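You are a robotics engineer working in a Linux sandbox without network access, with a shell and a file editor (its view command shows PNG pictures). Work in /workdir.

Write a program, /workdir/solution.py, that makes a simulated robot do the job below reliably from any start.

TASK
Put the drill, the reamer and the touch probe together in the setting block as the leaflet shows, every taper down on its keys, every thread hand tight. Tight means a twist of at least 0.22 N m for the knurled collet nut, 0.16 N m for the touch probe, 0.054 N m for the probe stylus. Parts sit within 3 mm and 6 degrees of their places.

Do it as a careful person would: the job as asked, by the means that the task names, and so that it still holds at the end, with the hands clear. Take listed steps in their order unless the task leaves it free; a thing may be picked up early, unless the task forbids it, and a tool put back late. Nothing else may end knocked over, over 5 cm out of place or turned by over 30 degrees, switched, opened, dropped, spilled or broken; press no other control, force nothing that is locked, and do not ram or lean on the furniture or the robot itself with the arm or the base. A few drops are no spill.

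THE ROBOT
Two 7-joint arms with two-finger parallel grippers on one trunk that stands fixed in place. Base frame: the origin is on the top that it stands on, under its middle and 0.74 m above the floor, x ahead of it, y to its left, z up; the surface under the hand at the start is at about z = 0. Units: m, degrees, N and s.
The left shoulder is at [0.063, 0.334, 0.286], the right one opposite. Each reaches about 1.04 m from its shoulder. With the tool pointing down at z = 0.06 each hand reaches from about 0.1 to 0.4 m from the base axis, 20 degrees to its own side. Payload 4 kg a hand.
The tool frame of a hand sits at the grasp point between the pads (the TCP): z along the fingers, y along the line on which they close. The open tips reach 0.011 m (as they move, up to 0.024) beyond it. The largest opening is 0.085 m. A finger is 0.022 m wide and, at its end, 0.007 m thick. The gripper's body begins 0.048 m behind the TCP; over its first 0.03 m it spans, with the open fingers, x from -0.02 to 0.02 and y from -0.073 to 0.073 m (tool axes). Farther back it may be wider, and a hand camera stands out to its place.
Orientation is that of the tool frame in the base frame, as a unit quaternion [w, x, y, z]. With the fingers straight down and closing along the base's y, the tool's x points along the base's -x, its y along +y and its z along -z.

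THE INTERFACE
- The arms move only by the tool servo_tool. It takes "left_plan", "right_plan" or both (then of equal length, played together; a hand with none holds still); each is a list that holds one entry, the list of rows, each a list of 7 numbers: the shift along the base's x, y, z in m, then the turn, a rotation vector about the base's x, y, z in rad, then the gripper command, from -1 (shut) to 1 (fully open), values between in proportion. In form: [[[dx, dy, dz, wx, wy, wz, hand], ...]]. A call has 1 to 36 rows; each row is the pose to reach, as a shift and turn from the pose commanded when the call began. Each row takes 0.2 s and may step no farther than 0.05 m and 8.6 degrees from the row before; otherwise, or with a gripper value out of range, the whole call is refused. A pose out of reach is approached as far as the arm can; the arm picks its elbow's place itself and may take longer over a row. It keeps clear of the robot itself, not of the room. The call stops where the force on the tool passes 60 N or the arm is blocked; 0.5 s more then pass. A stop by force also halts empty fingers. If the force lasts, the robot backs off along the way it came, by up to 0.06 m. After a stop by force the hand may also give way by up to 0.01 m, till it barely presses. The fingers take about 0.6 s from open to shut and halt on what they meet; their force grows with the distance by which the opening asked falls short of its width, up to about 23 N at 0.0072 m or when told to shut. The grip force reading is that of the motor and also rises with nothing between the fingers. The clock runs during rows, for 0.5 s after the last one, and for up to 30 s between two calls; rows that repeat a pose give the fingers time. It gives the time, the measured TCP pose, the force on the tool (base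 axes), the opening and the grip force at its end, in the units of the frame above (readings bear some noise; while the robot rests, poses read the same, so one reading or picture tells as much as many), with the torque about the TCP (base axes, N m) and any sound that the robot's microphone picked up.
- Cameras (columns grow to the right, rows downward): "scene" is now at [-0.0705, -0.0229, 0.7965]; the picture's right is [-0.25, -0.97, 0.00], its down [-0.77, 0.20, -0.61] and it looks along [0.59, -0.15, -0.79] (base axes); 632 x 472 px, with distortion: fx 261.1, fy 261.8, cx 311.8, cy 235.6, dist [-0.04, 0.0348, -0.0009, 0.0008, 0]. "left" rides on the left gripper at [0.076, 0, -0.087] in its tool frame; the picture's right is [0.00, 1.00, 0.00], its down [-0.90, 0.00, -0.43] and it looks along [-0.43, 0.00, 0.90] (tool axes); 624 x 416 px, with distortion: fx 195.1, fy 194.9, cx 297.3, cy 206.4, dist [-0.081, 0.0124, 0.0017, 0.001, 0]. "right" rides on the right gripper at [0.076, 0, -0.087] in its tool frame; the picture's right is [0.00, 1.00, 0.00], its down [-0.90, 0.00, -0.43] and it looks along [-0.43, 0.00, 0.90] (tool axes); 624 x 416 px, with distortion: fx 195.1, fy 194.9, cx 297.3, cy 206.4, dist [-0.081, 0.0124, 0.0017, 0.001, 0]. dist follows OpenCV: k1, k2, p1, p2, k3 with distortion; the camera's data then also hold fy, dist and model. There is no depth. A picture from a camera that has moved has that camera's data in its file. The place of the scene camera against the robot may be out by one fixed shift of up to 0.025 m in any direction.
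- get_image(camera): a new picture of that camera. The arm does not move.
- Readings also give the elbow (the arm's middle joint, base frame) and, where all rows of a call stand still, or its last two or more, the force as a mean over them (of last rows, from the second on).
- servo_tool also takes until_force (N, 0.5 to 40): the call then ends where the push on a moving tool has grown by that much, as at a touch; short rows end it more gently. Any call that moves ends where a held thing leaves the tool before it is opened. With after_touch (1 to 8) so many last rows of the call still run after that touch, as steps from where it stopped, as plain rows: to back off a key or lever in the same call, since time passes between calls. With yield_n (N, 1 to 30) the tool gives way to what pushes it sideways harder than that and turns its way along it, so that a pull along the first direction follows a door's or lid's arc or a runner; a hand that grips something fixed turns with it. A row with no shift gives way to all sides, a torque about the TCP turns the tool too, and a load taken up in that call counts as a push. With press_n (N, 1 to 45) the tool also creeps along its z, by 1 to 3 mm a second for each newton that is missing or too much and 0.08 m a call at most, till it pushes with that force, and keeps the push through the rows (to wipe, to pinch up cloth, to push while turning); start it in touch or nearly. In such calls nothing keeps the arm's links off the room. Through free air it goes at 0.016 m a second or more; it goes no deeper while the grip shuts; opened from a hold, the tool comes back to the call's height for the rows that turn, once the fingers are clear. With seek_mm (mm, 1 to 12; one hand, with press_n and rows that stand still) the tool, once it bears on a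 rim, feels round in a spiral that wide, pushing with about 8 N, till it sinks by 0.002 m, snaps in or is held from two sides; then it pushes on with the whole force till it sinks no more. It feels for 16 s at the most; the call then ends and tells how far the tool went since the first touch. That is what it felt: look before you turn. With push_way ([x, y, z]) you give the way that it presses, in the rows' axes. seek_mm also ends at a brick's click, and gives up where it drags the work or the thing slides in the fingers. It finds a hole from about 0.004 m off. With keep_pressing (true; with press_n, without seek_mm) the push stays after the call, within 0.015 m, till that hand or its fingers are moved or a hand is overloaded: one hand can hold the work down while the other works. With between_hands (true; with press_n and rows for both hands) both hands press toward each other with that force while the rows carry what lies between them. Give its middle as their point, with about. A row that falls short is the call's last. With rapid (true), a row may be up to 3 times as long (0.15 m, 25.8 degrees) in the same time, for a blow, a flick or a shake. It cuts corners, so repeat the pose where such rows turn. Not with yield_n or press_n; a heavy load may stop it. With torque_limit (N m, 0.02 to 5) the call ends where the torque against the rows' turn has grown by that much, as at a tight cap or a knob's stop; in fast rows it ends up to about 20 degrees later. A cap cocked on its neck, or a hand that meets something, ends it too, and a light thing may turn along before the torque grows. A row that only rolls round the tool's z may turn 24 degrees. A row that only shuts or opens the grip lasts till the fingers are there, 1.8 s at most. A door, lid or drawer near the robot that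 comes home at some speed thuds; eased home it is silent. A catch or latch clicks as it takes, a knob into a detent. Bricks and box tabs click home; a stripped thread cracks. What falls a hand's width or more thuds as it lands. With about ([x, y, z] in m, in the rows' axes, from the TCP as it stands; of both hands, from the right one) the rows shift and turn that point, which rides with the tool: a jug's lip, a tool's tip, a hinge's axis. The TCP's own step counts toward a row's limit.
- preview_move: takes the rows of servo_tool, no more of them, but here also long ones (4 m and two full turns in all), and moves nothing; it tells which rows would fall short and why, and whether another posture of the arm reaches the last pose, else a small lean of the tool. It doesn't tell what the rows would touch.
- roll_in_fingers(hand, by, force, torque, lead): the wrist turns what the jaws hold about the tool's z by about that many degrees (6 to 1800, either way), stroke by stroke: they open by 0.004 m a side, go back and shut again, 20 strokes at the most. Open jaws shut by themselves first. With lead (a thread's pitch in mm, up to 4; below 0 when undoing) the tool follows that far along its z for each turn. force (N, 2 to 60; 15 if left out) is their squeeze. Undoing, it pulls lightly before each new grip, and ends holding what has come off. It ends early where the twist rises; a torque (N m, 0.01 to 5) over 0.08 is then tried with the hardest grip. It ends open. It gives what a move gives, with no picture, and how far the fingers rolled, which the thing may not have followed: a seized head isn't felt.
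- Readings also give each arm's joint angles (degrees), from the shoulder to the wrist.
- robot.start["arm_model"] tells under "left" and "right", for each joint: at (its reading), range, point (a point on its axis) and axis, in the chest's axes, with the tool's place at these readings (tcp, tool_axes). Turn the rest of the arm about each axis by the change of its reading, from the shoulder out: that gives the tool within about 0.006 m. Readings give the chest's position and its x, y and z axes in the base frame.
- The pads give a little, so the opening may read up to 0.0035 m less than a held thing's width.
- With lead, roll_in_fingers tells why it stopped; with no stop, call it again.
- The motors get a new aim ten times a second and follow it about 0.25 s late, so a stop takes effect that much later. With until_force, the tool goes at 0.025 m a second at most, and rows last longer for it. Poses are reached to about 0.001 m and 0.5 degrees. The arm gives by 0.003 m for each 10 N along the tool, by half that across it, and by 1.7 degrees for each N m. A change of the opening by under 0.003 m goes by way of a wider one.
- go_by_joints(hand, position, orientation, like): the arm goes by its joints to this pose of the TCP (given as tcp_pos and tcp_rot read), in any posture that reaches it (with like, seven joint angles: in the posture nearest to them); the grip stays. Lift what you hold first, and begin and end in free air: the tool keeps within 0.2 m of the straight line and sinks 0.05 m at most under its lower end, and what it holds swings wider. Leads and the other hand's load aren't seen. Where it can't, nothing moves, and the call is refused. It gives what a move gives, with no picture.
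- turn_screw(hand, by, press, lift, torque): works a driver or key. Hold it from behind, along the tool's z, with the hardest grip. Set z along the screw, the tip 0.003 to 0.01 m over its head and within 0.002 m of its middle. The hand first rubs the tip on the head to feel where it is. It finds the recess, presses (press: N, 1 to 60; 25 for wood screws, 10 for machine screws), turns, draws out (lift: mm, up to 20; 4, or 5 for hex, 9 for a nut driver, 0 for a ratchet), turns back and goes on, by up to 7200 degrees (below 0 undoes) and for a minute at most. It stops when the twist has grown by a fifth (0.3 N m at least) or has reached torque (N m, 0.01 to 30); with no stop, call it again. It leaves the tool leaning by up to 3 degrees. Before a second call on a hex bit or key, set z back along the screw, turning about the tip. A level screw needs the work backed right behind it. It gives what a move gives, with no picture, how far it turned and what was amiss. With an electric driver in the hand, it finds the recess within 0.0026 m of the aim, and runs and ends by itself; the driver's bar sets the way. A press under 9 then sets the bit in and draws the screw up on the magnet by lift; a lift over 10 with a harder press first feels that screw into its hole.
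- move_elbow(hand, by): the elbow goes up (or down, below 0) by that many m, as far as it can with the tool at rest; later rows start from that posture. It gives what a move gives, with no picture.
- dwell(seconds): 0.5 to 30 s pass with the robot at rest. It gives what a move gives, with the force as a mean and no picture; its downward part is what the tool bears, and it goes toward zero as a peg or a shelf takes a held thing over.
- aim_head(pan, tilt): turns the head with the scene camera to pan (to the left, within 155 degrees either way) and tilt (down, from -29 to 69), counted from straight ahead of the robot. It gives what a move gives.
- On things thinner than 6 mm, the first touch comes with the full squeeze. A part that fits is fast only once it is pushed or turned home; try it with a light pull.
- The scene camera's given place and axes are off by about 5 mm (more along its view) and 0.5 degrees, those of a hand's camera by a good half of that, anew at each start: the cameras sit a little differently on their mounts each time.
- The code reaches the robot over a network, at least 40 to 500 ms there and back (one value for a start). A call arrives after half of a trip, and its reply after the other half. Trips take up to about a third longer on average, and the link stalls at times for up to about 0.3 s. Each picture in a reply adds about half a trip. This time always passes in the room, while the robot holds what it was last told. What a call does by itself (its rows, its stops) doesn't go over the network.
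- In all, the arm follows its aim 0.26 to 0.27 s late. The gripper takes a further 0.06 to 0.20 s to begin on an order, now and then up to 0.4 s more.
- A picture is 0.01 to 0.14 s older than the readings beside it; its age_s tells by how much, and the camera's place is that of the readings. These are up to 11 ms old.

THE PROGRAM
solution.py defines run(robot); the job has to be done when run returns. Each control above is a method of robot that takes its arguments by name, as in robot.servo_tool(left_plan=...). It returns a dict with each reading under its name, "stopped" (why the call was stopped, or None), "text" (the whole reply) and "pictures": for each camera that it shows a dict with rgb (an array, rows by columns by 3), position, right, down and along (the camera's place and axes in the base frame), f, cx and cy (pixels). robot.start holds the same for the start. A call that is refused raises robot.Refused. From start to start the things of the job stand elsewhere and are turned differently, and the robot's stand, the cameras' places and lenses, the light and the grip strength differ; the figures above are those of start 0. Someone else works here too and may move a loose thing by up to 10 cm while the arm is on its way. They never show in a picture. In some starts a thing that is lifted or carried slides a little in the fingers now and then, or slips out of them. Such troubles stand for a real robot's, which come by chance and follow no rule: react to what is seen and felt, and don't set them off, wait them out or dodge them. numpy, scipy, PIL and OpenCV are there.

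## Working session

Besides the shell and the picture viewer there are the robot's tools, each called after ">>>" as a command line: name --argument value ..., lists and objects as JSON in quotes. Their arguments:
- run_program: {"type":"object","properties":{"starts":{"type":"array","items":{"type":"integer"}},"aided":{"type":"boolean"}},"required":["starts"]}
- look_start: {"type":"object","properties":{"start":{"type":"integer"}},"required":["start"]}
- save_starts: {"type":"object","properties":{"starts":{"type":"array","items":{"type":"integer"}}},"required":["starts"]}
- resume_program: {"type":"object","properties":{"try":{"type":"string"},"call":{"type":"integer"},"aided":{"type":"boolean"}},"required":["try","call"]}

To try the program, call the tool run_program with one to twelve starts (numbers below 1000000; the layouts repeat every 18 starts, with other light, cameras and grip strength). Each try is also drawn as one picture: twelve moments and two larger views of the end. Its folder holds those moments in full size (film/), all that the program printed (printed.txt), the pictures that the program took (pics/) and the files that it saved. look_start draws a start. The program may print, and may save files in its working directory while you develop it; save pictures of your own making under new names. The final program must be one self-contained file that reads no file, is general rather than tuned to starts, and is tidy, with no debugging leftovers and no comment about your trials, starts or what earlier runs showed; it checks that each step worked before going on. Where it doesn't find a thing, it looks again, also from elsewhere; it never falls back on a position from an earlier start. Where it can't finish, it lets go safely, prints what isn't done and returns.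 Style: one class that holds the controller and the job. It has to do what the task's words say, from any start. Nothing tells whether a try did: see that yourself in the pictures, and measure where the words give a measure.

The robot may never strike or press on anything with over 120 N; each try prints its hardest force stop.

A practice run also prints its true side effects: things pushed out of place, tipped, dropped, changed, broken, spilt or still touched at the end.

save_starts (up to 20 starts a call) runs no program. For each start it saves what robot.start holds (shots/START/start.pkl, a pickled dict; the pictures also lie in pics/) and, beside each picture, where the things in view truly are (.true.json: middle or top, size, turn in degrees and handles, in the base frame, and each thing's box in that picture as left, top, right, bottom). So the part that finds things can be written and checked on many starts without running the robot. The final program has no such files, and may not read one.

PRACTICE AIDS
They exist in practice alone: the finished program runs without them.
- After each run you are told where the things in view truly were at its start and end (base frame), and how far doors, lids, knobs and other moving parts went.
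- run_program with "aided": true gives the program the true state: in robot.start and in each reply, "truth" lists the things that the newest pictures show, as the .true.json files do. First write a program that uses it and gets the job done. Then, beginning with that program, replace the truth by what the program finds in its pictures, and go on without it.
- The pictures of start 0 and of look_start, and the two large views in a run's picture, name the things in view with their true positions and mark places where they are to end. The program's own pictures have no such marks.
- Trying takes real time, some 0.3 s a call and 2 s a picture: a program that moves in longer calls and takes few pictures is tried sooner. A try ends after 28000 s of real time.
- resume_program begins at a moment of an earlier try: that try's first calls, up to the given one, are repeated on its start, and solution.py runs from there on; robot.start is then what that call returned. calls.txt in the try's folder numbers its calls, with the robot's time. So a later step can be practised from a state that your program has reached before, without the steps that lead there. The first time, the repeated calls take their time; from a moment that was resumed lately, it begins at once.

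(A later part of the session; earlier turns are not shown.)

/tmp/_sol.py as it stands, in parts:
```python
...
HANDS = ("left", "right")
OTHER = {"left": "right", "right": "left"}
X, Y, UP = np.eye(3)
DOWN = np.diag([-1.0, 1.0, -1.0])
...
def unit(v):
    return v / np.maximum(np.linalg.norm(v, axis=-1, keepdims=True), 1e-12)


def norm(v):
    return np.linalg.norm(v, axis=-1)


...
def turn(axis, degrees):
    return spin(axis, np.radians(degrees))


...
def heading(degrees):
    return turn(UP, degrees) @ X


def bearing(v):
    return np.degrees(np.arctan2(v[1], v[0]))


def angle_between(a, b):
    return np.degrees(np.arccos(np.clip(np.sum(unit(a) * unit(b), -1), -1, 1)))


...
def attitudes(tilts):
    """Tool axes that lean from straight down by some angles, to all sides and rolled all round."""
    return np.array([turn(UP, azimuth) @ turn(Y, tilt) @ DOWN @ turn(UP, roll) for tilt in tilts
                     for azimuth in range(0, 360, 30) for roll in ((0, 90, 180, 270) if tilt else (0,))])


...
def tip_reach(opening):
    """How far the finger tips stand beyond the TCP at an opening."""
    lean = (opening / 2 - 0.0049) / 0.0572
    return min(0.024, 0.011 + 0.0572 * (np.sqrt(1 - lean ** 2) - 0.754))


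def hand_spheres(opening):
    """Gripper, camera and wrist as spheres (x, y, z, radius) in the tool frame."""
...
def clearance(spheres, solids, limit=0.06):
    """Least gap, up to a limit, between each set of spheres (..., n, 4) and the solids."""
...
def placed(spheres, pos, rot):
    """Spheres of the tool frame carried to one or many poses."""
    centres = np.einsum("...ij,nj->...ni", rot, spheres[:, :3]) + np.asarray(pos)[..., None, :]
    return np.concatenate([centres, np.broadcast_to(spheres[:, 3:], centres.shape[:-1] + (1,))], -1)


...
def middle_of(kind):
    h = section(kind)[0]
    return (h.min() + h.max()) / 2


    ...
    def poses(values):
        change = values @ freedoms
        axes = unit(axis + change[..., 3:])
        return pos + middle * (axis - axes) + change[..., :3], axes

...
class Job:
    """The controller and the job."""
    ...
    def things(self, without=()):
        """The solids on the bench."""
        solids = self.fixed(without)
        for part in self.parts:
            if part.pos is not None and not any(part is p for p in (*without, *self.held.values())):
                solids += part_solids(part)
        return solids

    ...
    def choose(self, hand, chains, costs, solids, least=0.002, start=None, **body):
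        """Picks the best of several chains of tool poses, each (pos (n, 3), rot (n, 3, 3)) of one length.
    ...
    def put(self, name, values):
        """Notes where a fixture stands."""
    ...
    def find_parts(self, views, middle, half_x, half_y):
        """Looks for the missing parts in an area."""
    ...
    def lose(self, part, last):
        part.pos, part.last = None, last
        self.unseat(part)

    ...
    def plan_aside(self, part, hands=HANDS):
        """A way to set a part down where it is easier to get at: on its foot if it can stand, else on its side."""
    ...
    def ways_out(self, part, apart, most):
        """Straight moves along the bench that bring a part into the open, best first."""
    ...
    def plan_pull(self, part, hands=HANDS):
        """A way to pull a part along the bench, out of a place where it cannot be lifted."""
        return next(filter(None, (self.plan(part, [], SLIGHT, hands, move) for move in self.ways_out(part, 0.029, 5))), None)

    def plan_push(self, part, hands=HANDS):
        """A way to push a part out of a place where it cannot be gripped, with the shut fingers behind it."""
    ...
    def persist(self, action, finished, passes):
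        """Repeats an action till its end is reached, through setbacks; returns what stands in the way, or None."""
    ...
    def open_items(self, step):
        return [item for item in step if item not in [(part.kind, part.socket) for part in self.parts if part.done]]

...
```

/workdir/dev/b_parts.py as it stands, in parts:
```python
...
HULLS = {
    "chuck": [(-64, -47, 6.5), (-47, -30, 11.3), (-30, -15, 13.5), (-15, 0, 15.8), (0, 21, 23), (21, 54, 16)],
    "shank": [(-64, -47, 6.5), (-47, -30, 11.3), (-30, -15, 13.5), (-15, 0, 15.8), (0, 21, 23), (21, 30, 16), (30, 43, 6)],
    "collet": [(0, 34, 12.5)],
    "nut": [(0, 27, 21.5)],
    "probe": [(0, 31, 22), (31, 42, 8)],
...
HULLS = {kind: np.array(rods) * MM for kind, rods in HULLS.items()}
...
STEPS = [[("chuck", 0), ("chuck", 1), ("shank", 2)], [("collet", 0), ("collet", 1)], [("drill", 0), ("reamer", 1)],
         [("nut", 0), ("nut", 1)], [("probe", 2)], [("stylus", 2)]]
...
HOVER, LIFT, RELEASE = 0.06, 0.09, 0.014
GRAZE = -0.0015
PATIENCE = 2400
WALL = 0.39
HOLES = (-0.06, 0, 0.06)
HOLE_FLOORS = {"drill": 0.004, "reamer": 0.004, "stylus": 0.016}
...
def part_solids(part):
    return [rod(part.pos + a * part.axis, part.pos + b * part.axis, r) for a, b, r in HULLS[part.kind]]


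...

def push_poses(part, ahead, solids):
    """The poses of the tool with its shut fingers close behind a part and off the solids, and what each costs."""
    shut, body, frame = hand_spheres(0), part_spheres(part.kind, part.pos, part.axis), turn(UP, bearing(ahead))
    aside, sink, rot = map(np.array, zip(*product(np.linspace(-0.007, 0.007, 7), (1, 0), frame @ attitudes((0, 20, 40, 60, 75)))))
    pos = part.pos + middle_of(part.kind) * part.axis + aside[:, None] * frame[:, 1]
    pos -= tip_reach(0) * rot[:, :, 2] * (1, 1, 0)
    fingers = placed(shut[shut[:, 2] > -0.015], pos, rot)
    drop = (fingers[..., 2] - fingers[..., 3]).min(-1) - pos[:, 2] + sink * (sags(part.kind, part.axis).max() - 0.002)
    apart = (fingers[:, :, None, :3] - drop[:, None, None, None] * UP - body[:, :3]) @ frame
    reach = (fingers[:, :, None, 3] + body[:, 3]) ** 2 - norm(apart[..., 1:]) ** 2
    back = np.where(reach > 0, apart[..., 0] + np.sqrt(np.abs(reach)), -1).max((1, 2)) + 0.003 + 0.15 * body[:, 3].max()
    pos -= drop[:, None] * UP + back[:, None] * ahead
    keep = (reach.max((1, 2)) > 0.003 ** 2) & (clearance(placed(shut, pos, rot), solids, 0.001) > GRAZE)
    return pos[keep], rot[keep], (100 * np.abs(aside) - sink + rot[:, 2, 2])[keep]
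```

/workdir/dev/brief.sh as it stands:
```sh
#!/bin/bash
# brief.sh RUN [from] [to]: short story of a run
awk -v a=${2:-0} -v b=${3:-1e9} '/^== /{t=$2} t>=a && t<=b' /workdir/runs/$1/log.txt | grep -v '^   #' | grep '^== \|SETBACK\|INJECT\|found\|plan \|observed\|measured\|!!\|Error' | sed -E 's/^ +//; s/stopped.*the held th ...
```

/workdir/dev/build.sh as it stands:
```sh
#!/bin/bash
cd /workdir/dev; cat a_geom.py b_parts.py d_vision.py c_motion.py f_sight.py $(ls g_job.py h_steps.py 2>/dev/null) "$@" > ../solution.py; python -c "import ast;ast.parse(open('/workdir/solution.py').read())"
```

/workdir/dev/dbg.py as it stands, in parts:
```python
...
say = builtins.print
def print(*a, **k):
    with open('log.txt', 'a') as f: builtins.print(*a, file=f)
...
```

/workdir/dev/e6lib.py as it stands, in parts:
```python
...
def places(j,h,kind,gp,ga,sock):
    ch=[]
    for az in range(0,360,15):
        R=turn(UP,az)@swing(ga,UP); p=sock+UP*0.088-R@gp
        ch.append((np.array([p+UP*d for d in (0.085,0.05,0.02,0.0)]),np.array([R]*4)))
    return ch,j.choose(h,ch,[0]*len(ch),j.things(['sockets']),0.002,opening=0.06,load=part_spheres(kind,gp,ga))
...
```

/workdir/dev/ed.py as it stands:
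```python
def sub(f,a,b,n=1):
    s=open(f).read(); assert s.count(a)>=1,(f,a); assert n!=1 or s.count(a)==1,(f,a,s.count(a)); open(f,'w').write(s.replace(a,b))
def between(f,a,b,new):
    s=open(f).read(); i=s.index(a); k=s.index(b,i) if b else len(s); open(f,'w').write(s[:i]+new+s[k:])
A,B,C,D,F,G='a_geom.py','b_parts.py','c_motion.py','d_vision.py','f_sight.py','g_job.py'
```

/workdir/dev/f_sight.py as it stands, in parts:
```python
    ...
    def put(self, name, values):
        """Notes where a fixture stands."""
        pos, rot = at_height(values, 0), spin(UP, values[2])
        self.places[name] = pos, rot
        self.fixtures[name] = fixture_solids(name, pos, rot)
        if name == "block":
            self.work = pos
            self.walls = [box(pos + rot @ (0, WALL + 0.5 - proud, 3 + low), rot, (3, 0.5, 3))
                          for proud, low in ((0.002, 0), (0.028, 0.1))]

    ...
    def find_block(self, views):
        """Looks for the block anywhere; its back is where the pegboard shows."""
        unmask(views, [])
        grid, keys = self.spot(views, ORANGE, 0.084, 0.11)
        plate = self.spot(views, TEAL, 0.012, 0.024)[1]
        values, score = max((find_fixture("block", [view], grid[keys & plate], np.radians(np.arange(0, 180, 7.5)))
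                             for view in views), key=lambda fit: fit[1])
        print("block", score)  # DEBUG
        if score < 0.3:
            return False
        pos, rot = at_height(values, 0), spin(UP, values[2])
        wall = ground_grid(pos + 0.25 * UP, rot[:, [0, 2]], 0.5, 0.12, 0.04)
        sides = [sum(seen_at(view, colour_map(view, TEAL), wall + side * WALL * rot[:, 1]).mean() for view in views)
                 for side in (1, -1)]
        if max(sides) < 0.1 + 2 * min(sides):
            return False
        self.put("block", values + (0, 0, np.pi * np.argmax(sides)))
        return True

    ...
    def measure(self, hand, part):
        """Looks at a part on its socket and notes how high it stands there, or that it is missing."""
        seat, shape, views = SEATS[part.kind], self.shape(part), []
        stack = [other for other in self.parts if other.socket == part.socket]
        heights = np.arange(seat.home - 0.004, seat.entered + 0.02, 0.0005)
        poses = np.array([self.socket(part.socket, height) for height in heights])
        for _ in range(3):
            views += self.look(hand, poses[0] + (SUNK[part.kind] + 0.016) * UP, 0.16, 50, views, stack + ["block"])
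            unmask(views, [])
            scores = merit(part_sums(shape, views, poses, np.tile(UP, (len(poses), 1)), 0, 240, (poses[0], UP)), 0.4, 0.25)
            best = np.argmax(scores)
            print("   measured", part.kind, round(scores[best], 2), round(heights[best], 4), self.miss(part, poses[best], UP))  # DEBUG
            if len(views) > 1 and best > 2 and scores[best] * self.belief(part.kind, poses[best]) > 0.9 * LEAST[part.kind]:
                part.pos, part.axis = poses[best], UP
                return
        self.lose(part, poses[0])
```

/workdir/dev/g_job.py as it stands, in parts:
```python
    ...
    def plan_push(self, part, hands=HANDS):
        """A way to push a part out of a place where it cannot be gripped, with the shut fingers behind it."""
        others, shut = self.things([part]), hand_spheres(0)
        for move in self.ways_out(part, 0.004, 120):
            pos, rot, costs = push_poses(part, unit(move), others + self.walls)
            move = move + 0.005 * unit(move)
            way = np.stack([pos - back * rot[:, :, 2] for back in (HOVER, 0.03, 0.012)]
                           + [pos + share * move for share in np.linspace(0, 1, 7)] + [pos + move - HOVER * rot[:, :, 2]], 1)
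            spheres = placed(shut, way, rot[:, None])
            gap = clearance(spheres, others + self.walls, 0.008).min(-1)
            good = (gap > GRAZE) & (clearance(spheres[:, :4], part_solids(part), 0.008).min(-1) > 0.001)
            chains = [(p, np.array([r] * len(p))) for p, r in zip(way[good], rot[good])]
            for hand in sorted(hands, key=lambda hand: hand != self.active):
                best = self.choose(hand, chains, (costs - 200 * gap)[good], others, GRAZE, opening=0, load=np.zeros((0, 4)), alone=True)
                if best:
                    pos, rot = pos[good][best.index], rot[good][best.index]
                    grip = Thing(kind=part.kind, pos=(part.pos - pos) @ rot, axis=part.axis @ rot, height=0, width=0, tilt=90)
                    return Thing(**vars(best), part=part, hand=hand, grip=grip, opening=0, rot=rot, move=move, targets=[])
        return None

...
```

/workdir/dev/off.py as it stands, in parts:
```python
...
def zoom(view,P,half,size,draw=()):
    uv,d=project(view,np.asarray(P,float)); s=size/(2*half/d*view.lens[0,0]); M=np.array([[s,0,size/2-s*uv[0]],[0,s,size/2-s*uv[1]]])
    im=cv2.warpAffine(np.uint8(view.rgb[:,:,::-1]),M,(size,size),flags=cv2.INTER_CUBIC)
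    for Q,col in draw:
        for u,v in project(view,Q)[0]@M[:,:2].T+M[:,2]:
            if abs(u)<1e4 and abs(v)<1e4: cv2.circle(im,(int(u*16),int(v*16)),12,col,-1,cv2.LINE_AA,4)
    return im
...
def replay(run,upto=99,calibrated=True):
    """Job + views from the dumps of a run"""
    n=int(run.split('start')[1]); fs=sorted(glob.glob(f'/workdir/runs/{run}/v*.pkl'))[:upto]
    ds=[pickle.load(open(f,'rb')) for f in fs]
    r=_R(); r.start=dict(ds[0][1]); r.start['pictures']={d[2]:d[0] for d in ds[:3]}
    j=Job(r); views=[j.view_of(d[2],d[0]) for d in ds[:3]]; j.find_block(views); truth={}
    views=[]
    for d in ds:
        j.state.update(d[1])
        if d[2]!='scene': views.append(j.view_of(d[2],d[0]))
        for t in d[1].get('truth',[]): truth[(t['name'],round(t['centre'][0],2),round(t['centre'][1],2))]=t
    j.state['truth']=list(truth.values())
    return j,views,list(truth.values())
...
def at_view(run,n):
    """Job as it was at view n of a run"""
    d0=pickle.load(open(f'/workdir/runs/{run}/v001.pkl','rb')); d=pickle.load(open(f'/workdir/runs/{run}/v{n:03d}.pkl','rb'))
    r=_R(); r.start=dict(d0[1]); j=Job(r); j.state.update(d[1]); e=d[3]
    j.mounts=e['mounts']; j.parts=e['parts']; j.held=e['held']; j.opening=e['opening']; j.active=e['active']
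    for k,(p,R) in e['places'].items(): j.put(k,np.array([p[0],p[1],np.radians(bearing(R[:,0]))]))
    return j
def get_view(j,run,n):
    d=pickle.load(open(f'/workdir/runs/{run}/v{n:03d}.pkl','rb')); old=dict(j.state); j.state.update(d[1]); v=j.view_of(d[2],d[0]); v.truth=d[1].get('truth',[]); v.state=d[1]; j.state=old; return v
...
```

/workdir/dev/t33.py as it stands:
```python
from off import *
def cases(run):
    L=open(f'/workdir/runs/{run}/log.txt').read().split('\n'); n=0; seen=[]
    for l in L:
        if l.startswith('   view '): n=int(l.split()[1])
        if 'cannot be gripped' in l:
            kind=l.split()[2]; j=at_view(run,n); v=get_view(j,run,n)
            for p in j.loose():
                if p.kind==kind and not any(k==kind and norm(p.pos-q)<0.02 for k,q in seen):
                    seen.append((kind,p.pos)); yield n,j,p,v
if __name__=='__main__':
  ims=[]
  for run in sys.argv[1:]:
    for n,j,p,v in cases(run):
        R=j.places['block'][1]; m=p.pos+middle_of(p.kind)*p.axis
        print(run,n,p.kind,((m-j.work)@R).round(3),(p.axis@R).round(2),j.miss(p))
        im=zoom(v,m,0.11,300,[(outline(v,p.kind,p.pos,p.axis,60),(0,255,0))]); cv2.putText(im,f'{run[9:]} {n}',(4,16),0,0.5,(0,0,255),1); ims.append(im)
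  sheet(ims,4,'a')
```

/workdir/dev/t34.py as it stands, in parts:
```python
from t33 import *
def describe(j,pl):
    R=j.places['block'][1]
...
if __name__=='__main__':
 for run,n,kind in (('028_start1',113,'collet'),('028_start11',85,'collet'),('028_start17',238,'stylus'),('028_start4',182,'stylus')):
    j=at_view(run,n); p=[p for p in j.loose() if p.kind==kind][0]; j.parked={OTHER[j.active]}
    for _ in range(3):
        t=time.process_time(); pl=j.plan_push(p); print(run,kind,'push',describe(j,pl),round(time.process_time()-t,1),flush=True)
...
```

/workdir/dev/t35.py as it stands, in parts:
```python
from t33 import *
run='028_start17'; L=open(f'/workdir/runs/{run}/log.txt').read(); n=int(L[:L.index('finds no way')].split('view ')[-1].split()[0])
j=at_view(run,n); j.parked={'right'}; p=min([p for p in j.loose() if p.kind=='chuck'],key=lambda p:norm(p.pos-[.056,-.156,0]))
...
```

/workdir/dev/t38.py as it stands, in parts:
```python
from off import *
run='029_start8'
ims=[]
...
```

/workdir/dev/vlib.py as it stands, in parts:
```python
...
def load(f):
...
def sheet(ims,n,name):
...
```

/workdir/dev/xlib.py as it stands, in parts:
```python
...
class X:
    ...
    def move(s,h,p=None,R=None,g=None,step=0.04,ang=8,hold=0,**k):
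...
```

View /workdir/view/a.png

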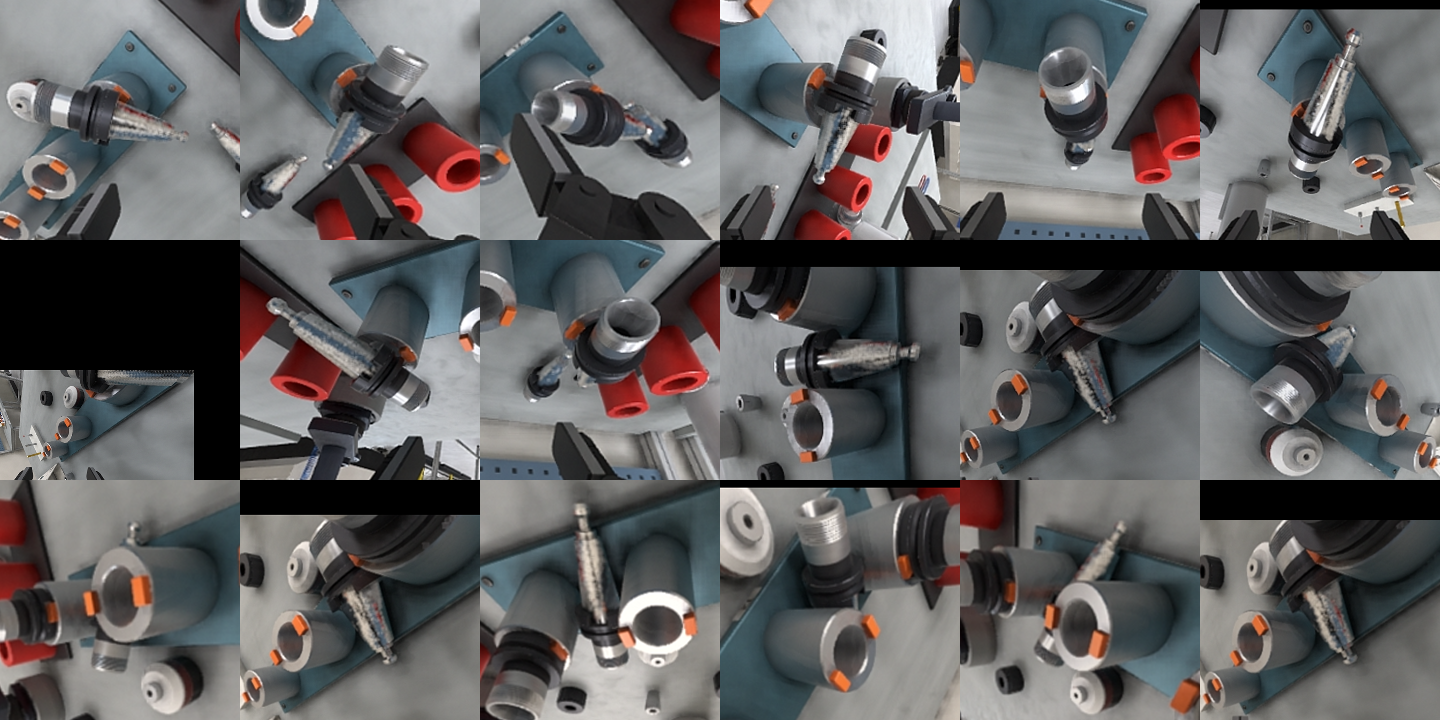

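```bash
cd /workdir/dev; cat > /tmp/ed3.py <<'E'
from ed import *
sub(F,'''                part.pos, part.axis = poses[best], UP
                return
        self.lose(part, poses[0])
''','''                part.pos, part.axis = poses[best], UP
                return
        self.lose(part, poses[0])
        if views:
            self.find_parts(views, poses[0], 0.13, 0.13)
''')
E
PYTHONPATH=. python /tmp/ed3.py; cat > t39.py <<'E'
from off import *
from t33 import cases
run='029_start10'; ims=[]
for n,j,p,v in cases(run):
    R=j.places['block'][1]; m=p.pos+middle_of(p.kind)*p.axis
    print(n,((m-j.work)@R).round(4),(p.axis@R).round(3),bearing(R[:,0]))
    for k in (n-1,n):
        v=get_view(j,run,k)
        line=lambda y,z: j.work+np.array([[x,y,z] for x in np.linspace(-.3,.2,60)])@R.T
        ims.append(zoom(v,m,0.1,500,[(line(0.39,0),(0,255,0)),(line(0.40,0),(0,0,255))]))
    break
sheet(ims,2,'a')
E
python t39.py; grep -n "^ *[0-9]* " ../runs/029_start10/calls.txt | head -3; grep -B12 -m1 "cannot be gripped" ../runs/029_start10/log.txt | cut -c1-120
```

```text
126 [-0.0494  0.3945  0.0051] [ 1.    -0.015  0.003] -44.94203852964079
1:1 0.1 s get_image
2:2 0.6 s get_image
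3:3 0.9 s get_image
== 1147.4 6
   #481 t1179.2 r 4r [0.1,0.1,40.3] 0d  -> [379.2,-191.1,283.8] F[0.6,0.8,0.1] Mz0.0 o23.1 
   #482 t1183.0 r go_by_joints  -> [357.0,23.0,123.9] F[0.9,-0.1,-0.6] Mz0.02 o23.1 
   #483 t1186.8 r go_by_joints  -> [577.5,48.5,43.0] F[-0.1,0.2,-0.1] Mz-0.02 o23.1 
   view 125 right
   #485 t1189.0 r 5r [0.3,-0.3,89.4] 0d  -> [577.9,48.9,131.5] F[0.0,0.2,-0.7] Mz0.01 o23.1 
   #486 t1194.1 r go_by_joints  -> [460.8,-58.3,53.5] F[0.3,-0.1,-0.1] Mz0.01 o23.1 
   #487 t1199.0 r go_by_joints  -> [559.4,75.1,147.0] F[-0.1,0.5,-0.4] Mz-0.02 o23.1 
   #488 t1200.7 r 5r [-0.0,-0.2,-89.7] 0d  -> [558.4,74.0,56.7] F[0.7,-0.2,-0.1] Mz0.01 o23.1 
   view 126 right
   ends [np.float64(0.032), np.float64(0.215)]
   observed drill 0.49 err [-0.3, -0.3, 0.1] tilt 90/90
SETBACK the drill cannot be gripped where it is 
```

View /workdir/view/a.png

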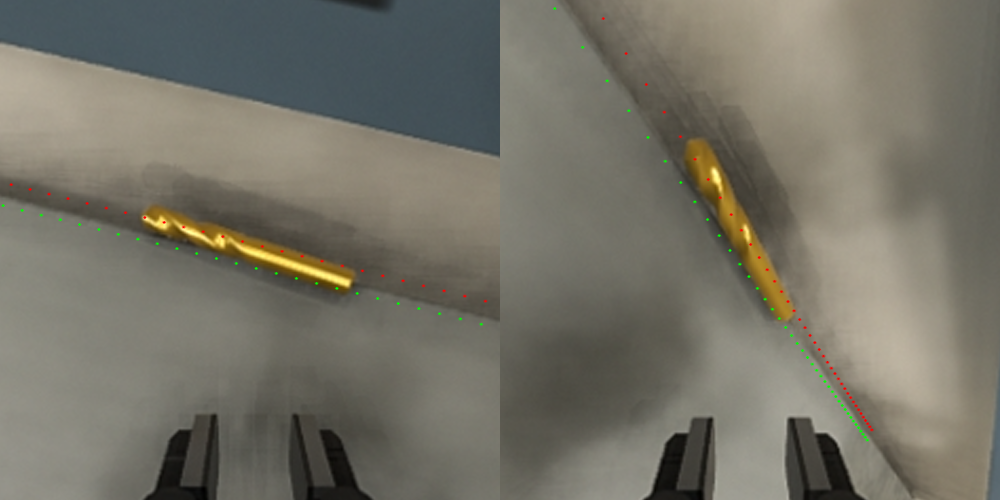

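```bash
cd /workdir/dev; cat > t40.py <<'E'
from off import *
# true positions near the wall, in the block's frame
for run in sorted(glob.glob('/workdir/runs/02[1-9]_*')):
    fs=sorted(glob.glob(run+'/v*.pkl')); seen=set()
    for f in fs[20::6]:
        d=pickle.load(open(f,'rb'))
        if 'block' not in d[3]['places']: continue
        p,R=d[3]['places']['block']
        for t in d[1].get('truth',[]):
            q=(np.array(t['centre'])-p)@R
            if (q[1]>0.33 or q[2]<0) and t['name']!='leaflet' and (t['name'],round(q[1],2)) not in seen:
                seen.add((t['name'],round(q[1],2))); print(run[-11:],f[-8:-4],t['name'],q.round(4),t['tilt'],round(bearing(R[:,0]),1))
E
python t40.py; cat t29.py | head -30
```

```text
/022_start1 v063 probe shank [-0.2893  0.3349  0.018 ] 75 -45.0
025_start11 v165 touch probe [-0.0165  0.3687  0.022 ] 90 -44.9
029_start10 v069 twist drill [-0.0522  0.395   0.005 ] 90 -44.9
from off import *
rng=np.random.default_rng(0)
def ladder(j,p,s):
    out=[]
    for name,f in (('seat',lambda:j.plan_seat(p,s)),('aside',lambda:j.plan_aside(p)),('pull',lambda:j.plan_pull(p))):
        t=time.process_time(); pl=f()
        out.append(f"{name}:{(pl.hand[0],round(float(pl.grip.height),4),pl.grip.tilt,pl.grip.hold,round(float(pl.grip.cost),1),round(float(pl.total),1)) if pl else None} {time.process_time()-t:.1f}s")
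        if pl: break
    return ' | '.join(out)
def stage(j,upto):
    items=[it for st in STEPS for it in st]
    for p,(k,s) in zip(j.parts[:upto],items): p.socket=s; p.pos=j.socket(s,SEATS[k].home); p.axis=UP; p.done=True
    return j.parts[upto],items[upto][1]
def lay(p,m,yaw,rise):
    ax=UP if rise==90 else turn(UP,yaw)@turn(Y,-rise)@X; m=np.array(m); m[2]=sags(p.kind,ax).max(); p.pos,p.axis=m-middle_of(p.kind)*ax,ax
def fresh(n):
    j=layout(n)
    for h in HANDS: j.state[h+'_joint angles']=np.degrees(j.raised(h)).tolist()
    j.parked={'right'}; j.active='left'; return j
if __name__=='__main__':
  for n in (11,4):
    for upto,rise in ((10,-8),(3,7),(9,0),(7,0)):
        j=fresh(n); p,s=stage(j,upto); R=j.places['block'][1]; yaw=bearing(R[:,0])
        tg=j.free_targets(p,rise)[0]; p.pos,p.axis=tg[0]-0.002*UP,tg[1]; print(n,p.kind,'open',ladder(j,p,s),flush=True)
        L=np.ptp(section(p.kind)[0]); r=HULLS[p.kind][:,2].max()
        for name,a,d in (('base to wall',-90,L/2),('top to wall',90,L/2),('along wall',0,r)):
            for x in (0.3,-0.3,0.0,0.4,-0.4):
                lay(p,j.work+R@(x,WALL-d,0),yaw+a,rise)
                if clearance(part_spheres(p.kind,p.pos,p.axis),j.things([p]),0.1)>0.05: break
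            print(n,p.kind,name,x,ladder(j,p,s),flush=True)
```

```bash
cd /workdir/dev; cat > t41.py <<'E'
from off import *
ims=[]
for run in ['029_start0','029_start7','029_start8','029_start12','029_start3','028_start1','028_start11','028_start14','028_start17','028_start4','028_start5','028_start13']:
    fs=sorted(glob.glob(f'/workdir/runs/{run}/v*.pkl')); j=at_view(run,len(fs)); R=j.places['block'][1]; best=(9,)
    for n in range(20,len(fs),2):
        d=pickle.load(open(fs[n-1],'rb'))
        if d[2]=='scene': continue
        e=(np.array(d[0]['position'])-j.work)@R; P=j.work+R@(e[0],0.395,0)
        if abs(e[0]+0.25)<0.3 and e[0]<-0.02 and angle_between(np.array(d[0]['along']),P-d[0]['position'])<38: best=min(best,(norm(P-d[0]['position']),n,P),key=lambda b:b[0])
    if best[0]==9: continue
    v=get_view(j,run,best[1]); x0=((best[2]-j.work)@R)[0]
    line=lambda y: j.work+np.array([[x0+x,y,0] for x in np.linspace(-.06,.06,9)])@R.T
    im=zoom(v,best[2],0.06,240,[(line(0.39),(0,255,0)),(line(0.40),(0,0,255))]); cv2.putText(im,run[4:]+f' {best[0]:.2f}',(4,16),0,0.5,(0,0,255),1); ims.append(im)
sheet(ims,6,'a')
E
python t41.py
```

```text
(no output)
```

View /workdir/view/a.png

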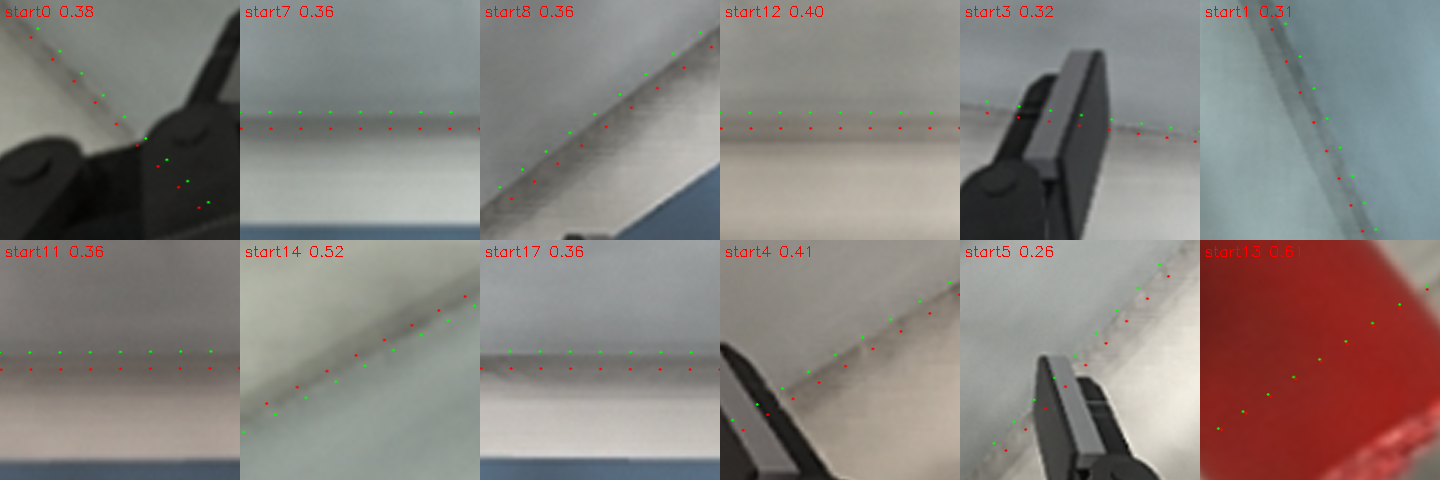

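```bash
cd /workdir/dev; cat e10.py; cat > /tmp/ed4.py <<'E'
from ed import *
sub(B,'WALL = 0.39\n','WALL = 0.4\n')
sub(F,'((0.002, 0), (0.028, 0.1))','((0.001, 0), (0.038, 0.1))')
sub(F,'wall + side * WALL * rot[:, 1]','wall + side * (WALL - 0.01) * rot[:, 1]')
E
PYTHONPATH=. python /tmp/ed4.py; cat > t42.py <<'E'
from off import *
j=at_view('029_start10',126); p=next(p for p in j.parts if p.kind=='drill'); R=j.places['block'][1]
print((p.pos-j.work)@R,p.axis@R)
t=time.time(); print('aside',j.plan_aside(p),'pull',j.plan_pull(p),time.time()-t)
w=j.ways_out(p,0.004,120); print(len(w))
for m in w:
    pos,rot,c=push_poses(p,unit(m),j.things([p])+j.walls)
    if len(pos): print((m@R).round(3),len(pos),end=';')
t=time.time(); pl=j.plan_push(p); print(time.time()-t)
if pl: print(pl.move@R,pl.rot.T@R,pl.grip.pos,pl.cost,pl.hand)
E
python t42.py
```

```text
def run(robot):
    j=Job(robot); j.explore()
    tests=[('nose',(0.04,0.032,0.011),(90,75)),('tap1',(-0.014,0.030,0.011),(90,)),('tap2',(-0.034,0.024,0.008),(90,75,110)),('nose55',(0.04,0.032,0.011),(55,45)),('tap2-130',(-0.034,0.025,0.008),(130,)),('stud',(-0.057,0.0106,0.004),(90,110))]
    for name,f,tilts in tests:
      try:
        best=None
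        for p in j.parts[:2]:
            if p.pos is None: continue
            GRIPS[p.kind]=[(*f,tilts)]
            for g in grips_of(p.kind):
                if g.cost>1: continue
                for h in HANDS:
                    pl=j.plan_pick(h,p,g)
                    if pl and (best is None or pl.cost+2*(h!=j.active)<best[0]): best=(pl.cost+2*(h!=j.active),p,pl)
        if not best: say(name,'no plan'); continue
        _,p,pl=best; h=pl.hand; j.use(h)
        views=j.observe(h,p)
        if not views: say(name,'lost'); j.hunt(p) if p.pos is None else 0; continue
        pl=j.plan_pick(h,p,pl.grip)
        j.take(p,pl,views); p0,R0=j.pose(h); w=j.gap(h)
        def rep(): 
            j.snap(h); return j.miss(p,*j.carry_pose(h),j.pose(h)[1])+f' o{j.gap(h)*1000:.1f}'
        j.shift(h,0.03*UP,step=0.005); j.shift(h,0.07*UP,step=0.015); a=rep()
        j.shift(h,0.06*UP,step=0.04); j.shift(h,-0.06*UP,step=0.04); j.call('dwell',seconds=3); b=rep()
        say(name,pl.grip.tilt,f'w{w*1000:.1f}',a,'|',b)
        j.line(h,p0+0.0*UP,R0,step=0.004,until_force=3)
        j.release(h)
      except Exception as e:
        say(name,'ERR',str(e)[:100]); j.recover()
[-0.0939  0.3951  0.005 ] [ 0.9999 -0.0151  0.0029]
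aside None pull None 56.9770724773407
96
[ 0.099 -0.016  0.   ] 6;[-0.099 -0.016  0.   ] 8;[ 0.069 -0.011  0.   ] 6;[-0.069 -0.011  0.   ] 8;[ 0.1   -0.005  0.   ] 46;[ 0.07  -0.004  0.   ] 46;[-0.1   -0.005  0.   ] 42;[ 0.045 -0.002  0.   ] 46;[-0.025 -0.004  0.   ] 8;[ 0.025 -0.004  0.   ] 6;[-0.07  -0.004  0.   ] 42;42.7406792640686
[ 0.1049 -0.0056  0.    ] [[ 0.2727  0.4191  0.866 ]
 [ 0.8381 -0.5455  0.    ]
 [ 0.4724  0.7258 -0.5   ]] [-0.005  -0.0036  0.0284] 0.4870061867727612 right
```

```bash
cd /workdir/dev; cat > /tmp/ed5.py <<'E'
from ed import *
sub(B,'''    aside, sink, rot = map(np.array, zip(*product(np.linspace(-0.007, 0.007, 7), (1, 0), frame @ attitudes((0, 20, 40, 60, 75)))))
''','''    asides = np.linspace(-0.2, 0.2, 9) * np.ptp(HULLS[part.kind][:, :2])
    aside, sink, rot = map(np.array, zip(*product(asides, (1, 0), frame @ attitudes((0, 20, 40, 60, 75)))))
''')
E
PYTHONPATH=. python /tmp/ed5.py; python t42.py; grep -n " 1200.7 s\| 120[0-3].[0-9] s" ../runs/029_start10/calls.txt; cat > e11.py <<'E'

def run(robot):
    d0=pickle.load(open(f'/workdir/runs/{RUN}/v001.pkl','rb')); d=pickle.load(open(f'/workdir/runs/{RUN}/v{VIEW:03d}.pkl','rb'))
    start=dict(robot.start)
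    class R:
        def __getattr__(s,k): return getattr(robot,k)
    r=R(); r.start={**d0[1],**start,'arm_model':d0[1]['arm_model']}; j=Job(r); e=d[3]
    j.mounts=e['mounts']; j.parts=e['parts']; j.held=e['held']; j.opening=e['opening']; j.active=e['active']; j.parked={OTHER[j.active]}
    for k,(p,Q) in e['places'].items(): j.put(k,np.array([p[0],p[1],np.radians(bearing(Q[:,0]))]))
    step=next(s for s in STEPS if j.open_items(s)); t=time.process_time()
    say(j.persist(partial(j.advance,step),lambda: not j.open_items(step),PASSES),round(time.process_time()-t))
E
echo "RUN='029_start10'; VIEW=126; PASSES=8" > cfg_res.py; ./build.sh dbg.py cfg_res.py e11.py
```

```text
[-0.0939  0.3951  0.005 ] [ 0.9999 -0.0151  0.0029]
aside None pull None 50.087573289871216
96
[ 0.093 -0.036  0.   ] 5;[-0.093 -0.036  0.   ] 3;[ 0.097 -0.026  0.   ] 12;[ 0.065 -0.025  0.   ] 5;[-0.097 -0.026  0.   ] 11;[-0.065 -0.025  0.   ] 3;[ 0.068 -0.018  0.   ] 12;[ 0.042 -0.016  0.   ] 5;[-0.068 -0.018  0.   ] 11;[ 0.099 -0.016  0.   ] 23;[-0.099 -0.016  0.   ] 28;[-0.042 -0.016  0.   ] 3;[ 0.043 -0.012  0.   ] 12;[ 0.069 -0.011  0.   ] 23;[-0.069 -0.011  0.   ] 28;[-0.043 -0.012  0.   ] 11;[-0.023 -0.009  0.   ] 3;[ 0.023 -0.009  0.   ] 5;[ 0.1   -0.005  0.   ] 31;[ 0.07  -0.004  0.   ] 31;[-0.1   -0.005  0.   ] 30;[ 0.045 -0.002  0.   ] 31;[-0.025 -0.004  0.   ] 28;[ 0.025 -0.004  0.   ] 23;[-0.07  -0.004  0.   ] 30;53.95703125
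488:488 1200.7 s servo_tool
489:489 1200.9 s get_image
```

```bash
cd /workdir/dev; cat > t42.py <<'E'
from off import *
j=at_view('029_start10',126); p=part=next(p for p in j.parts if p.kind=='drill'); R=j.places['block'][1]
others,shut=j.things([p]),hand_spheres(0)
for a in (21,15,9,3,159,165,171):
    move=R@heading(-a)*0.09
    pos,rot,c=push_poses(p,unit(move),others+j.walls)
    way = np.stack([pos - back * rot[:, :, 2] for back in (HOVER, 0.03, 0.012)]
                           + [pos + share * move for share in np.linspace(0, 1, 7)] + [pos + move - HOVER * rot[:, :, 2]], 1)
    spheres = placed(shut, way, rot[:, None])
    gap = clearance(spheres, others + j.walls, 0.008).min(-1); g2=clearance(spheres[:, :4], part_solids(part), 0.008).min(-1)
    good=(gap>GRAZE)&(g2>0.001)
    chains = [(p, np.array([r] * len(p))) for p, r in zip(way[good], rot[good])]
    print(a,len(pos),(gap>GRAZE).sum(),(g2>0.001).sum(),good.sum(),[bool(j.choose(h,chains,c[good],others,GRAZE,opening=0,load=np.zeros((0,4)),alone=True)) for h in HANDS],g2.round(4)[:6], [ (r[:,2]@R).round(1).tolist() for r in rot[good][:4]])
E
python t42.py
```

```text
21 5 5 2 2 [False, False] [0.001  0.001  0.0014 0.0008 0.0014] [[0.8, 0.6, -0.3], [0.8, 0.6, -0.3]]
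15 16 14 6 6 [False, False] [ 0.001   0.001   0.0032  0.0032 -0.0001 -0.0001] [[-0.3, 0.9, -0.3], [-0.3, 0.9, -0.3], [0.7, 0.7, -0.3], [0.7, 0.7, -0.3]]
9 23 14 12 6 [False, False] [0.0015 0.0015 0.0009 0.0009 0.0009 0.003 ] [[-0.3, 0.9, -0.3], [0.6, 0.8, -0.3], [0.6, 0.8, -0.3], [-0.3, 0.9, -0.3]]
3 31 17 14 4 [False, False] [0.0014 0.001  0.001  0.001  0.001  0.0008] [[0.1, 1.0, -0.3], [0.1, 1.0, -0.3], [0.1, 1.0, -0.3], [0.1, 1.0, -0.3]]
159 3 0 0 0 [False, False] [0.0006 0.0006 0.001 ] []
165 9 9 8 8 [False, False] [0.0017 0.0017 0.0029 0.0029 0.0037 0.0037] [[-0.3, 0.9, -0.3], [-0.3, 0.9, -0.3], [0.2, 0.8, -0.5], [0.2, 0.8, -0.5]]
171 28 26 19 18 [False, False] [0.0034 0.0034 0.0015 0.0015 0.0018 0.0041] [[-0.1, 0.9, -0.5], [-0.1, 0.9, -0.5], [0.3, 0.9, -0.3], [0.3, 0.9, -0.3]]
```

```bash
cd /workdir/dev; cat > /tmp/ed6.py <<'E'
from ed import *
sub(B,'''    asides = np.linspace(-0.2, 0.2, 9) * np.ptp(HULLS[part.kind][:, :2])
    aside, sink, rot = map(np.array, zip(*product(asides, (1, 0), frame @ attitudes((0, 20, 40, 60, 75)))))
''','''    aside, sink, rot = map(np.array, zip(*product(range(-4, 5), (1, 0), frame @ attitudes((0, 20, 40, 52, 62, 72)))))
    aside = (aside + random.uniform(-0.5, 0.5, len(aside))) * 0.05 * np.ptp(HULLS[part.kind][:, :2])
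''')
sub(B,'def push_poses(part, ahead, solids):','def push_poses(part, ahead, solids, random):')
sub(G,'push_poses(part, unit(move), others + self.walls)','push_poses(part, unit(move), others + self.walls, self.random)')
E
PYTHONPATH=. python /tmp/ed6.py; cat > t42.py <<'E'
from off import *
j=at_view('029_start10',126); p=next(p for p in j.parts if p.kind=='drill'); R=j.places['block'][1]
for _ in range(4):
    t=time.time(); pl=j.plan_push(p); print(round(time.time()-t),end=' ')
    if pl:
        tcp=p.pos-pl.rot@pl.grip.pos; s=placed(hand_spheres(0),tcp,pl.rot); q=(s[:,:3]-j.work)@R
        near=np.hypot(q[:,1]-0.395,q[:,2]-0.005)-s[:,3]
        print((pl.move@R).round(3),(pl.rot.T@R).round(1).tolist(),round(pl.cost,1),pl.hand,'wall',(q[:,1]+s[:,3]).max().round(4),'from axis',near.min().round(4))
E
python t42.py; echo; timeout 300 python t34.py 2>&1 | tail -12 | cut -c1-200
```

```text
58 65 [ 0.05  -0.003  0.   ] [[0.3, 0.4, 0.9], [0.8, -0.5, 0.0], [0.5, 0.7, -0.5]] 0.5 right wall 0.4004 from axis 0.0032
62 [ 0.105 -0.006  0.   ] [[0.3, 0.4, 0.9], [0.8, -0.5, 0.0], [0.5, 0.7, -0.5]] 0.6 right wall 0.4002 from axis 0.0034
58 [ 0.05  -0.003  0.   ] [[0.3, 0.4, 0.9], [0.8, -0.5, 0.0], [0.5, 0.7, -0.5]] 0.4 right wall 0.3996 from axis 0.004

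028_start1 collet push None 75.4
028_start11 collet push r w0 t90 lean40 move[8, -49, 0] c-1.5 29.7
    then l w25 t90 lean17 move[0, 0, 90] c5.6
028_start17 stylus push r w0 t90 lean20 move[12, 74, 0] c0.3 4.1
    then r w13 t90 lean1 move[0, 0, 90] c0.7
028_start4 stylus push r w0 t90 lean40 move[38, 65, 0] c0.1 1.2
    then r w13 t90 lean0 move[0, 0, 90] c0.6
```

```bash
cd /workdir/dev; sed -i 's/attitudes((0, 20, 40, 52, 62, 72))/attitudes((0, 20, 35, 46, 60, 72))/' b_parts.py; sed -i 's/range(4):/range(2):/' t42.py; python t42.py; cat > t43.py <<'E'
from off import *
j=at_view('029_start10',126); R=j.places['block'][1]; s=hand_spheres(0)
for tilt in (35,40,43,46,50,55,60,65,70):
  for roll in (90,60,45,30,0):
    rot=R@turn(X,tilt)@DOWN@turn(UP,90+roll)
    q=placed(s,np.zeros(3),R.T@rot); lo=(q[:,2]-q[:,3]).min(); q[:,2]-=lo-0.0005
    wall=(q[:,1]+q[:,3]+0.038*(q[:,2]+q[:,3]>0.1)).max(); q[:,1]-=wall
    tip=tip_reach(0); c=np.array([(x,y,tip) for x in np.linspace(-.011,.011,23) for y in np.linspace(-.007,.007,15)])@(R.T@rot).T+(0,-wall,0.0005-lo)
    print(f'{tilt}/{roll}:{np.hypot(c[:,1]+0.005,c[:,2]-0.005).min()*1000:.1f}',end=' ')
  print()
E
python t43.py
```

```text
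69 [-0.105 -0.005  0.   ] [[0.2, 0.4, 0.9], [0.9, -0.5, 0.0], [0.4, 0.8, -0.5]] 0.7 right wall 0.3992 from axis 0.0051
53 [ 0.075 -0.004  0.   ] [[0.3, 0.4, 0.9], [0.8, -0.5, 0.0], [0.5, 0.7, -0.5]] 0.4 right wall 0.4004 from axis 0.0036
35/90:34.0 35/60:26.8 35/45:26.0 35/30:35.8 35/0:45.5 
40/90:24.9 40/60:20.7 40/45:17.6 40/30:25.8 40/0:34.0 
43/90:20.5 43/60:17.7 43/45:14.8 43/30:20.7 43/0:27.4 
46/90:16.3 46/60:15.2 46/45:12.4 46/30:16.5 46/0:21.4 
50/90:11.3 50/60:11.5 50/45:8.8 50/30:10.3 50/0:14.7 
55/90:6.3 55/60:6.1 55/45:5.3 55/30:5.6 55/0:5.6 
60/90:6.6 60/60:4.3 60/45:4.4 60/30:4.7 60/0:2.9 
65/90:16.0 65/60:8.1 65/45:4.2 65/30:3.5 65/0:2.1 
70/90:25.7 70/60:16.2 70/45:7.5 70/30:3.4 70/0:7.2 
```

```bash
cd /workdir/dev; python - <<'E'
import re
old=open('bak2/b_parts.py').read(); new=open('b_parts.py').read()
open('b_parts.py','w').write(new[:new.index('def push_poses')]+old[old.index('def push_poses'):])
g=open('g_job.py').read().replace('others + self.walls, self.random)','others + self.walls)'); open('g_job.py','w').write(g)
E
diff bak2/b_parts.py b_parts.py; echo "RUN='029_start10'; VIEW=126; PASSES=4" > cfg_res.py; ./build.sh dbg.py cfg_res.py e11.py
```

```text
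80,81c80,81
<     "collet": [(0.03, 0.025, 0.0045, FIRM, ASLANT[:2]), (0.0295, 0.025, 0.0075, FIRM, ASLANT[2:]),
<                (0.02, 0.025, 0.008, WEAK, (90, 120, 135, 160, 180))],
---
>     "collet": [(0.03, 0.025, 0.0045, FIRM, (0,)), (0.0295, 0.025, 0.0075, FIRM, ASLANT[2:]),
>                (0.016, 0.025, 0.006, WEAK, (135, 120)), (0.02, 0.025, 0.008, WEAK, (90, 160, 180))],
100c100
< WALL = 0.39
---
> WALL = 0.4
```

>>> resume_program --try "029_start10" --call 489 --aided true

```text
start 10: the program ran to its end; ended at 1482 s after 54 calls; force stops 0; side effects: none; picture: runs/030_start10/film.png
truly, at the start (base frame, m): collet chuck middle [0.375, -0.044, 0.021], turned -92.0 degrees; collet middle [0.383, 0.12, 0.017], turned 120.0 degrees; collet chuck middle [0.082, -0.162, 0.023], turned 51.0 degrees; collet middle [0.237, -0.328, 0.017], turned 36.0 degrees; twist drill middle [0.596, -0.315, 0.049], turned -55.0 degrees; reamer middle [0.547, -0.35, 0.042], turned -55.0 degrees; probe shank middle [0.454, -0.051, 0.019], turned -141.0 degrees; knurled collet nut middle [0.313, -0.521, 0.014], turned 92.0 degrees; knurled collet nut middle [0.493, -0.207, 0.014], turned 69.0 degrees; touch probe middle [0.322, -0.229, 0.021], turned 41.0 degrees; probe stylus middle [0.497, -0.384, 0.043], turned -55.0 degrees; tool board middle [0.547, -0.35, 0.011], turned -55.0 degrees; taper carrier middle [0.177, -0.028, 0.037], turned -45.0 degrees
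truly, at the end (base frame, m): collet chuck middle [0.307, -0.117, 0.073], turned -45.0 degrees; collet middle [0.307, -0.117, 0.125], turned 105.0 degrees; collet chuck middle [0.378, -0.188, 0.073], turned -44.0 degrees; collet middle [0.378, -0.188, 0.125], turned 102.0 degrees; twist drill middle [0.62, 0.128, 0.005], turned 40.0 degrees; reamer middle [0.378, -0.188, 0.146], turned 41.0 degrees; probe shank middle [0.449, -0.258, 0.068], turned -45.0 degrees; knurled collet nut middle [0.313, -0.521, 0.014], turned 92.0 degrees; knurled collet nut middle [0.493, -0.207, 0.014], turned 69.0 degrees; touch probe middle [0.322, -0.229, 0.021], turned 41.0 degrees; probe stylus middle [0.497, -0.384, 0.043], turned -55.0 degrees; taper carrier middle [0.177, -0.028, 0.037], turned -45.0 degrees
it does not come right 408
```

```bash
cd /workdir/dev; cut -c1-150 ../runs/030_start10/log.txt | sed -n '1,200p' | grep -A12 -m2 "   plan " | cut -c1-150; ./brief.sh 030_start10
```

```text
   plan drill right 90 0 0 0 1.6 plan_push
   #13 t1312.0 r 2r [0.0,0.0,0.0] 0d  -> [559.1,75.0,57.2] F[0.0,-0.6,-0.2] Mz0.03 o0.2 
   #14 t1316.0 r 16r [30.9,-15.5,-0.7] 81d  -> [589.7,59.3,55.9] F[0.2,0.1,-0.1] Mz0.01 o0.2 
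   view 5 right
   hover 0.57 0.47 0.95 [-1.715   2.2308  0.0043] err [-0.3, -0.3, 0.0] tilt 90/90
   ends [np.float64(0.033), np.float64(0.226)]
   #16 t1319.3 r 2r [38.2,15.3,-23.3] 0d {'until_force': 8} -> [627.5,74.1,33.1] F[-0.2,-0.3,-0.4] Mz0.0 o0.2 
   #17 t1320.5 r 2r [6.1,2.3,-4.0] 0d {'until_force': 8} -> [634.2,77.7,29.9] F[-0.6,-0.1,0.3] Mz0.0 o0.2 
   #18 t1321.5 r 2r [3.6,0.1,-3.3] 0d {'until_force': 8} -> [637.5,77.2,25.2] F[-0.1,0.5,-0.2] Mz0.01 o0.2 
   #19 t1322.6 r 2r [0.0,0.0,0.0] 0d  -> [637.5,77.2,25.6] F[0.3,-0.8,-0.2] Mz0.02 o0.2 
   view 6 right
   in hand drill 90 0 believed err [-0.2, 0.2, -0.3] tilt 90/90
   #21 t1323.9 r 1r [0.0,0.0,2.0] 0d  -> [637.6,77.3,27.6] F[-0.9,0.7,-0.3] Mz0.02 o0.2 
--
   plan drill right 90 0 0 0 1.6 plan_push
   #42 t1460.3 r 2r [0.0,0.0,0.0] 0d  -> [550.8,86.9,55.3] F[0.7,0.6,0.3] Mz0.0 o0.1 
   #43 t1464.2 r 16r [39.5,-27.7,1.3] 81d  -> [589.9,58.1,58.6] F[-0.1,-0.2,0.0] Mz-0.01 o0.1 
   view 11 right
   hover 0.56 0.48 0.94 [-1.8171  2.2824  0.0331] err [-0.4, -0.5, 0.0] tilt 90/90
   ends [np.float64(0.035), np.float64(0.208)]
   #45 t1467.6 r 2r [38.1,16.2,-26.0] 0d {'until_force': 8} -> [627.2,74.2,32.0] F[0.4,0.6,-0.5] Mz0.02 o0.1 
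   #46 t1468.8 r 2r [6.6,2.0,-2.9] 0d {'until_force': 8} -> [633.5,76.0,28.8] F[0.6,1.1,0.0] Mz-0.02 o0.1 
   #47 t1469.9 r 2r [4.4,1.6,-2.2] 0d {'until_force': 8} -> [638.0,76.9,27.1] F[0.2,-0.7,0.6] Mz0.01 o0.1 
   #48 t1471.0 r 2r [0.0,0.0,0.0] 0d  -> [637.8,77.0,26.9] F[-0.3,0.6,0.4] Mz0.01 o0.1 
   view 12 right
   in hand drill 90 0 believed err [-0.3, 0.4, -0.8] tilt 90/90
   #50 t1472.2 r 1r [0.0,0.0,2.0] 0d  -> [637.7,77.0,29.0] F[0.0,0.4,-0.3] Mz0.02 o0.1 
@1200;obs drill 0.6 err [1,-2,0] 90/90;@1240;obs drill 0.58 err [1,-2,0] 90/90;plan drill right 90 0 0 0 1.6 push;@1332;obs drill 0.39 err [-7,8,0] 90/90;@1379;obs drill 0.57 err [1,-2,0] 90/90;plan drill right 90 0 0 0 1.6 push;
```

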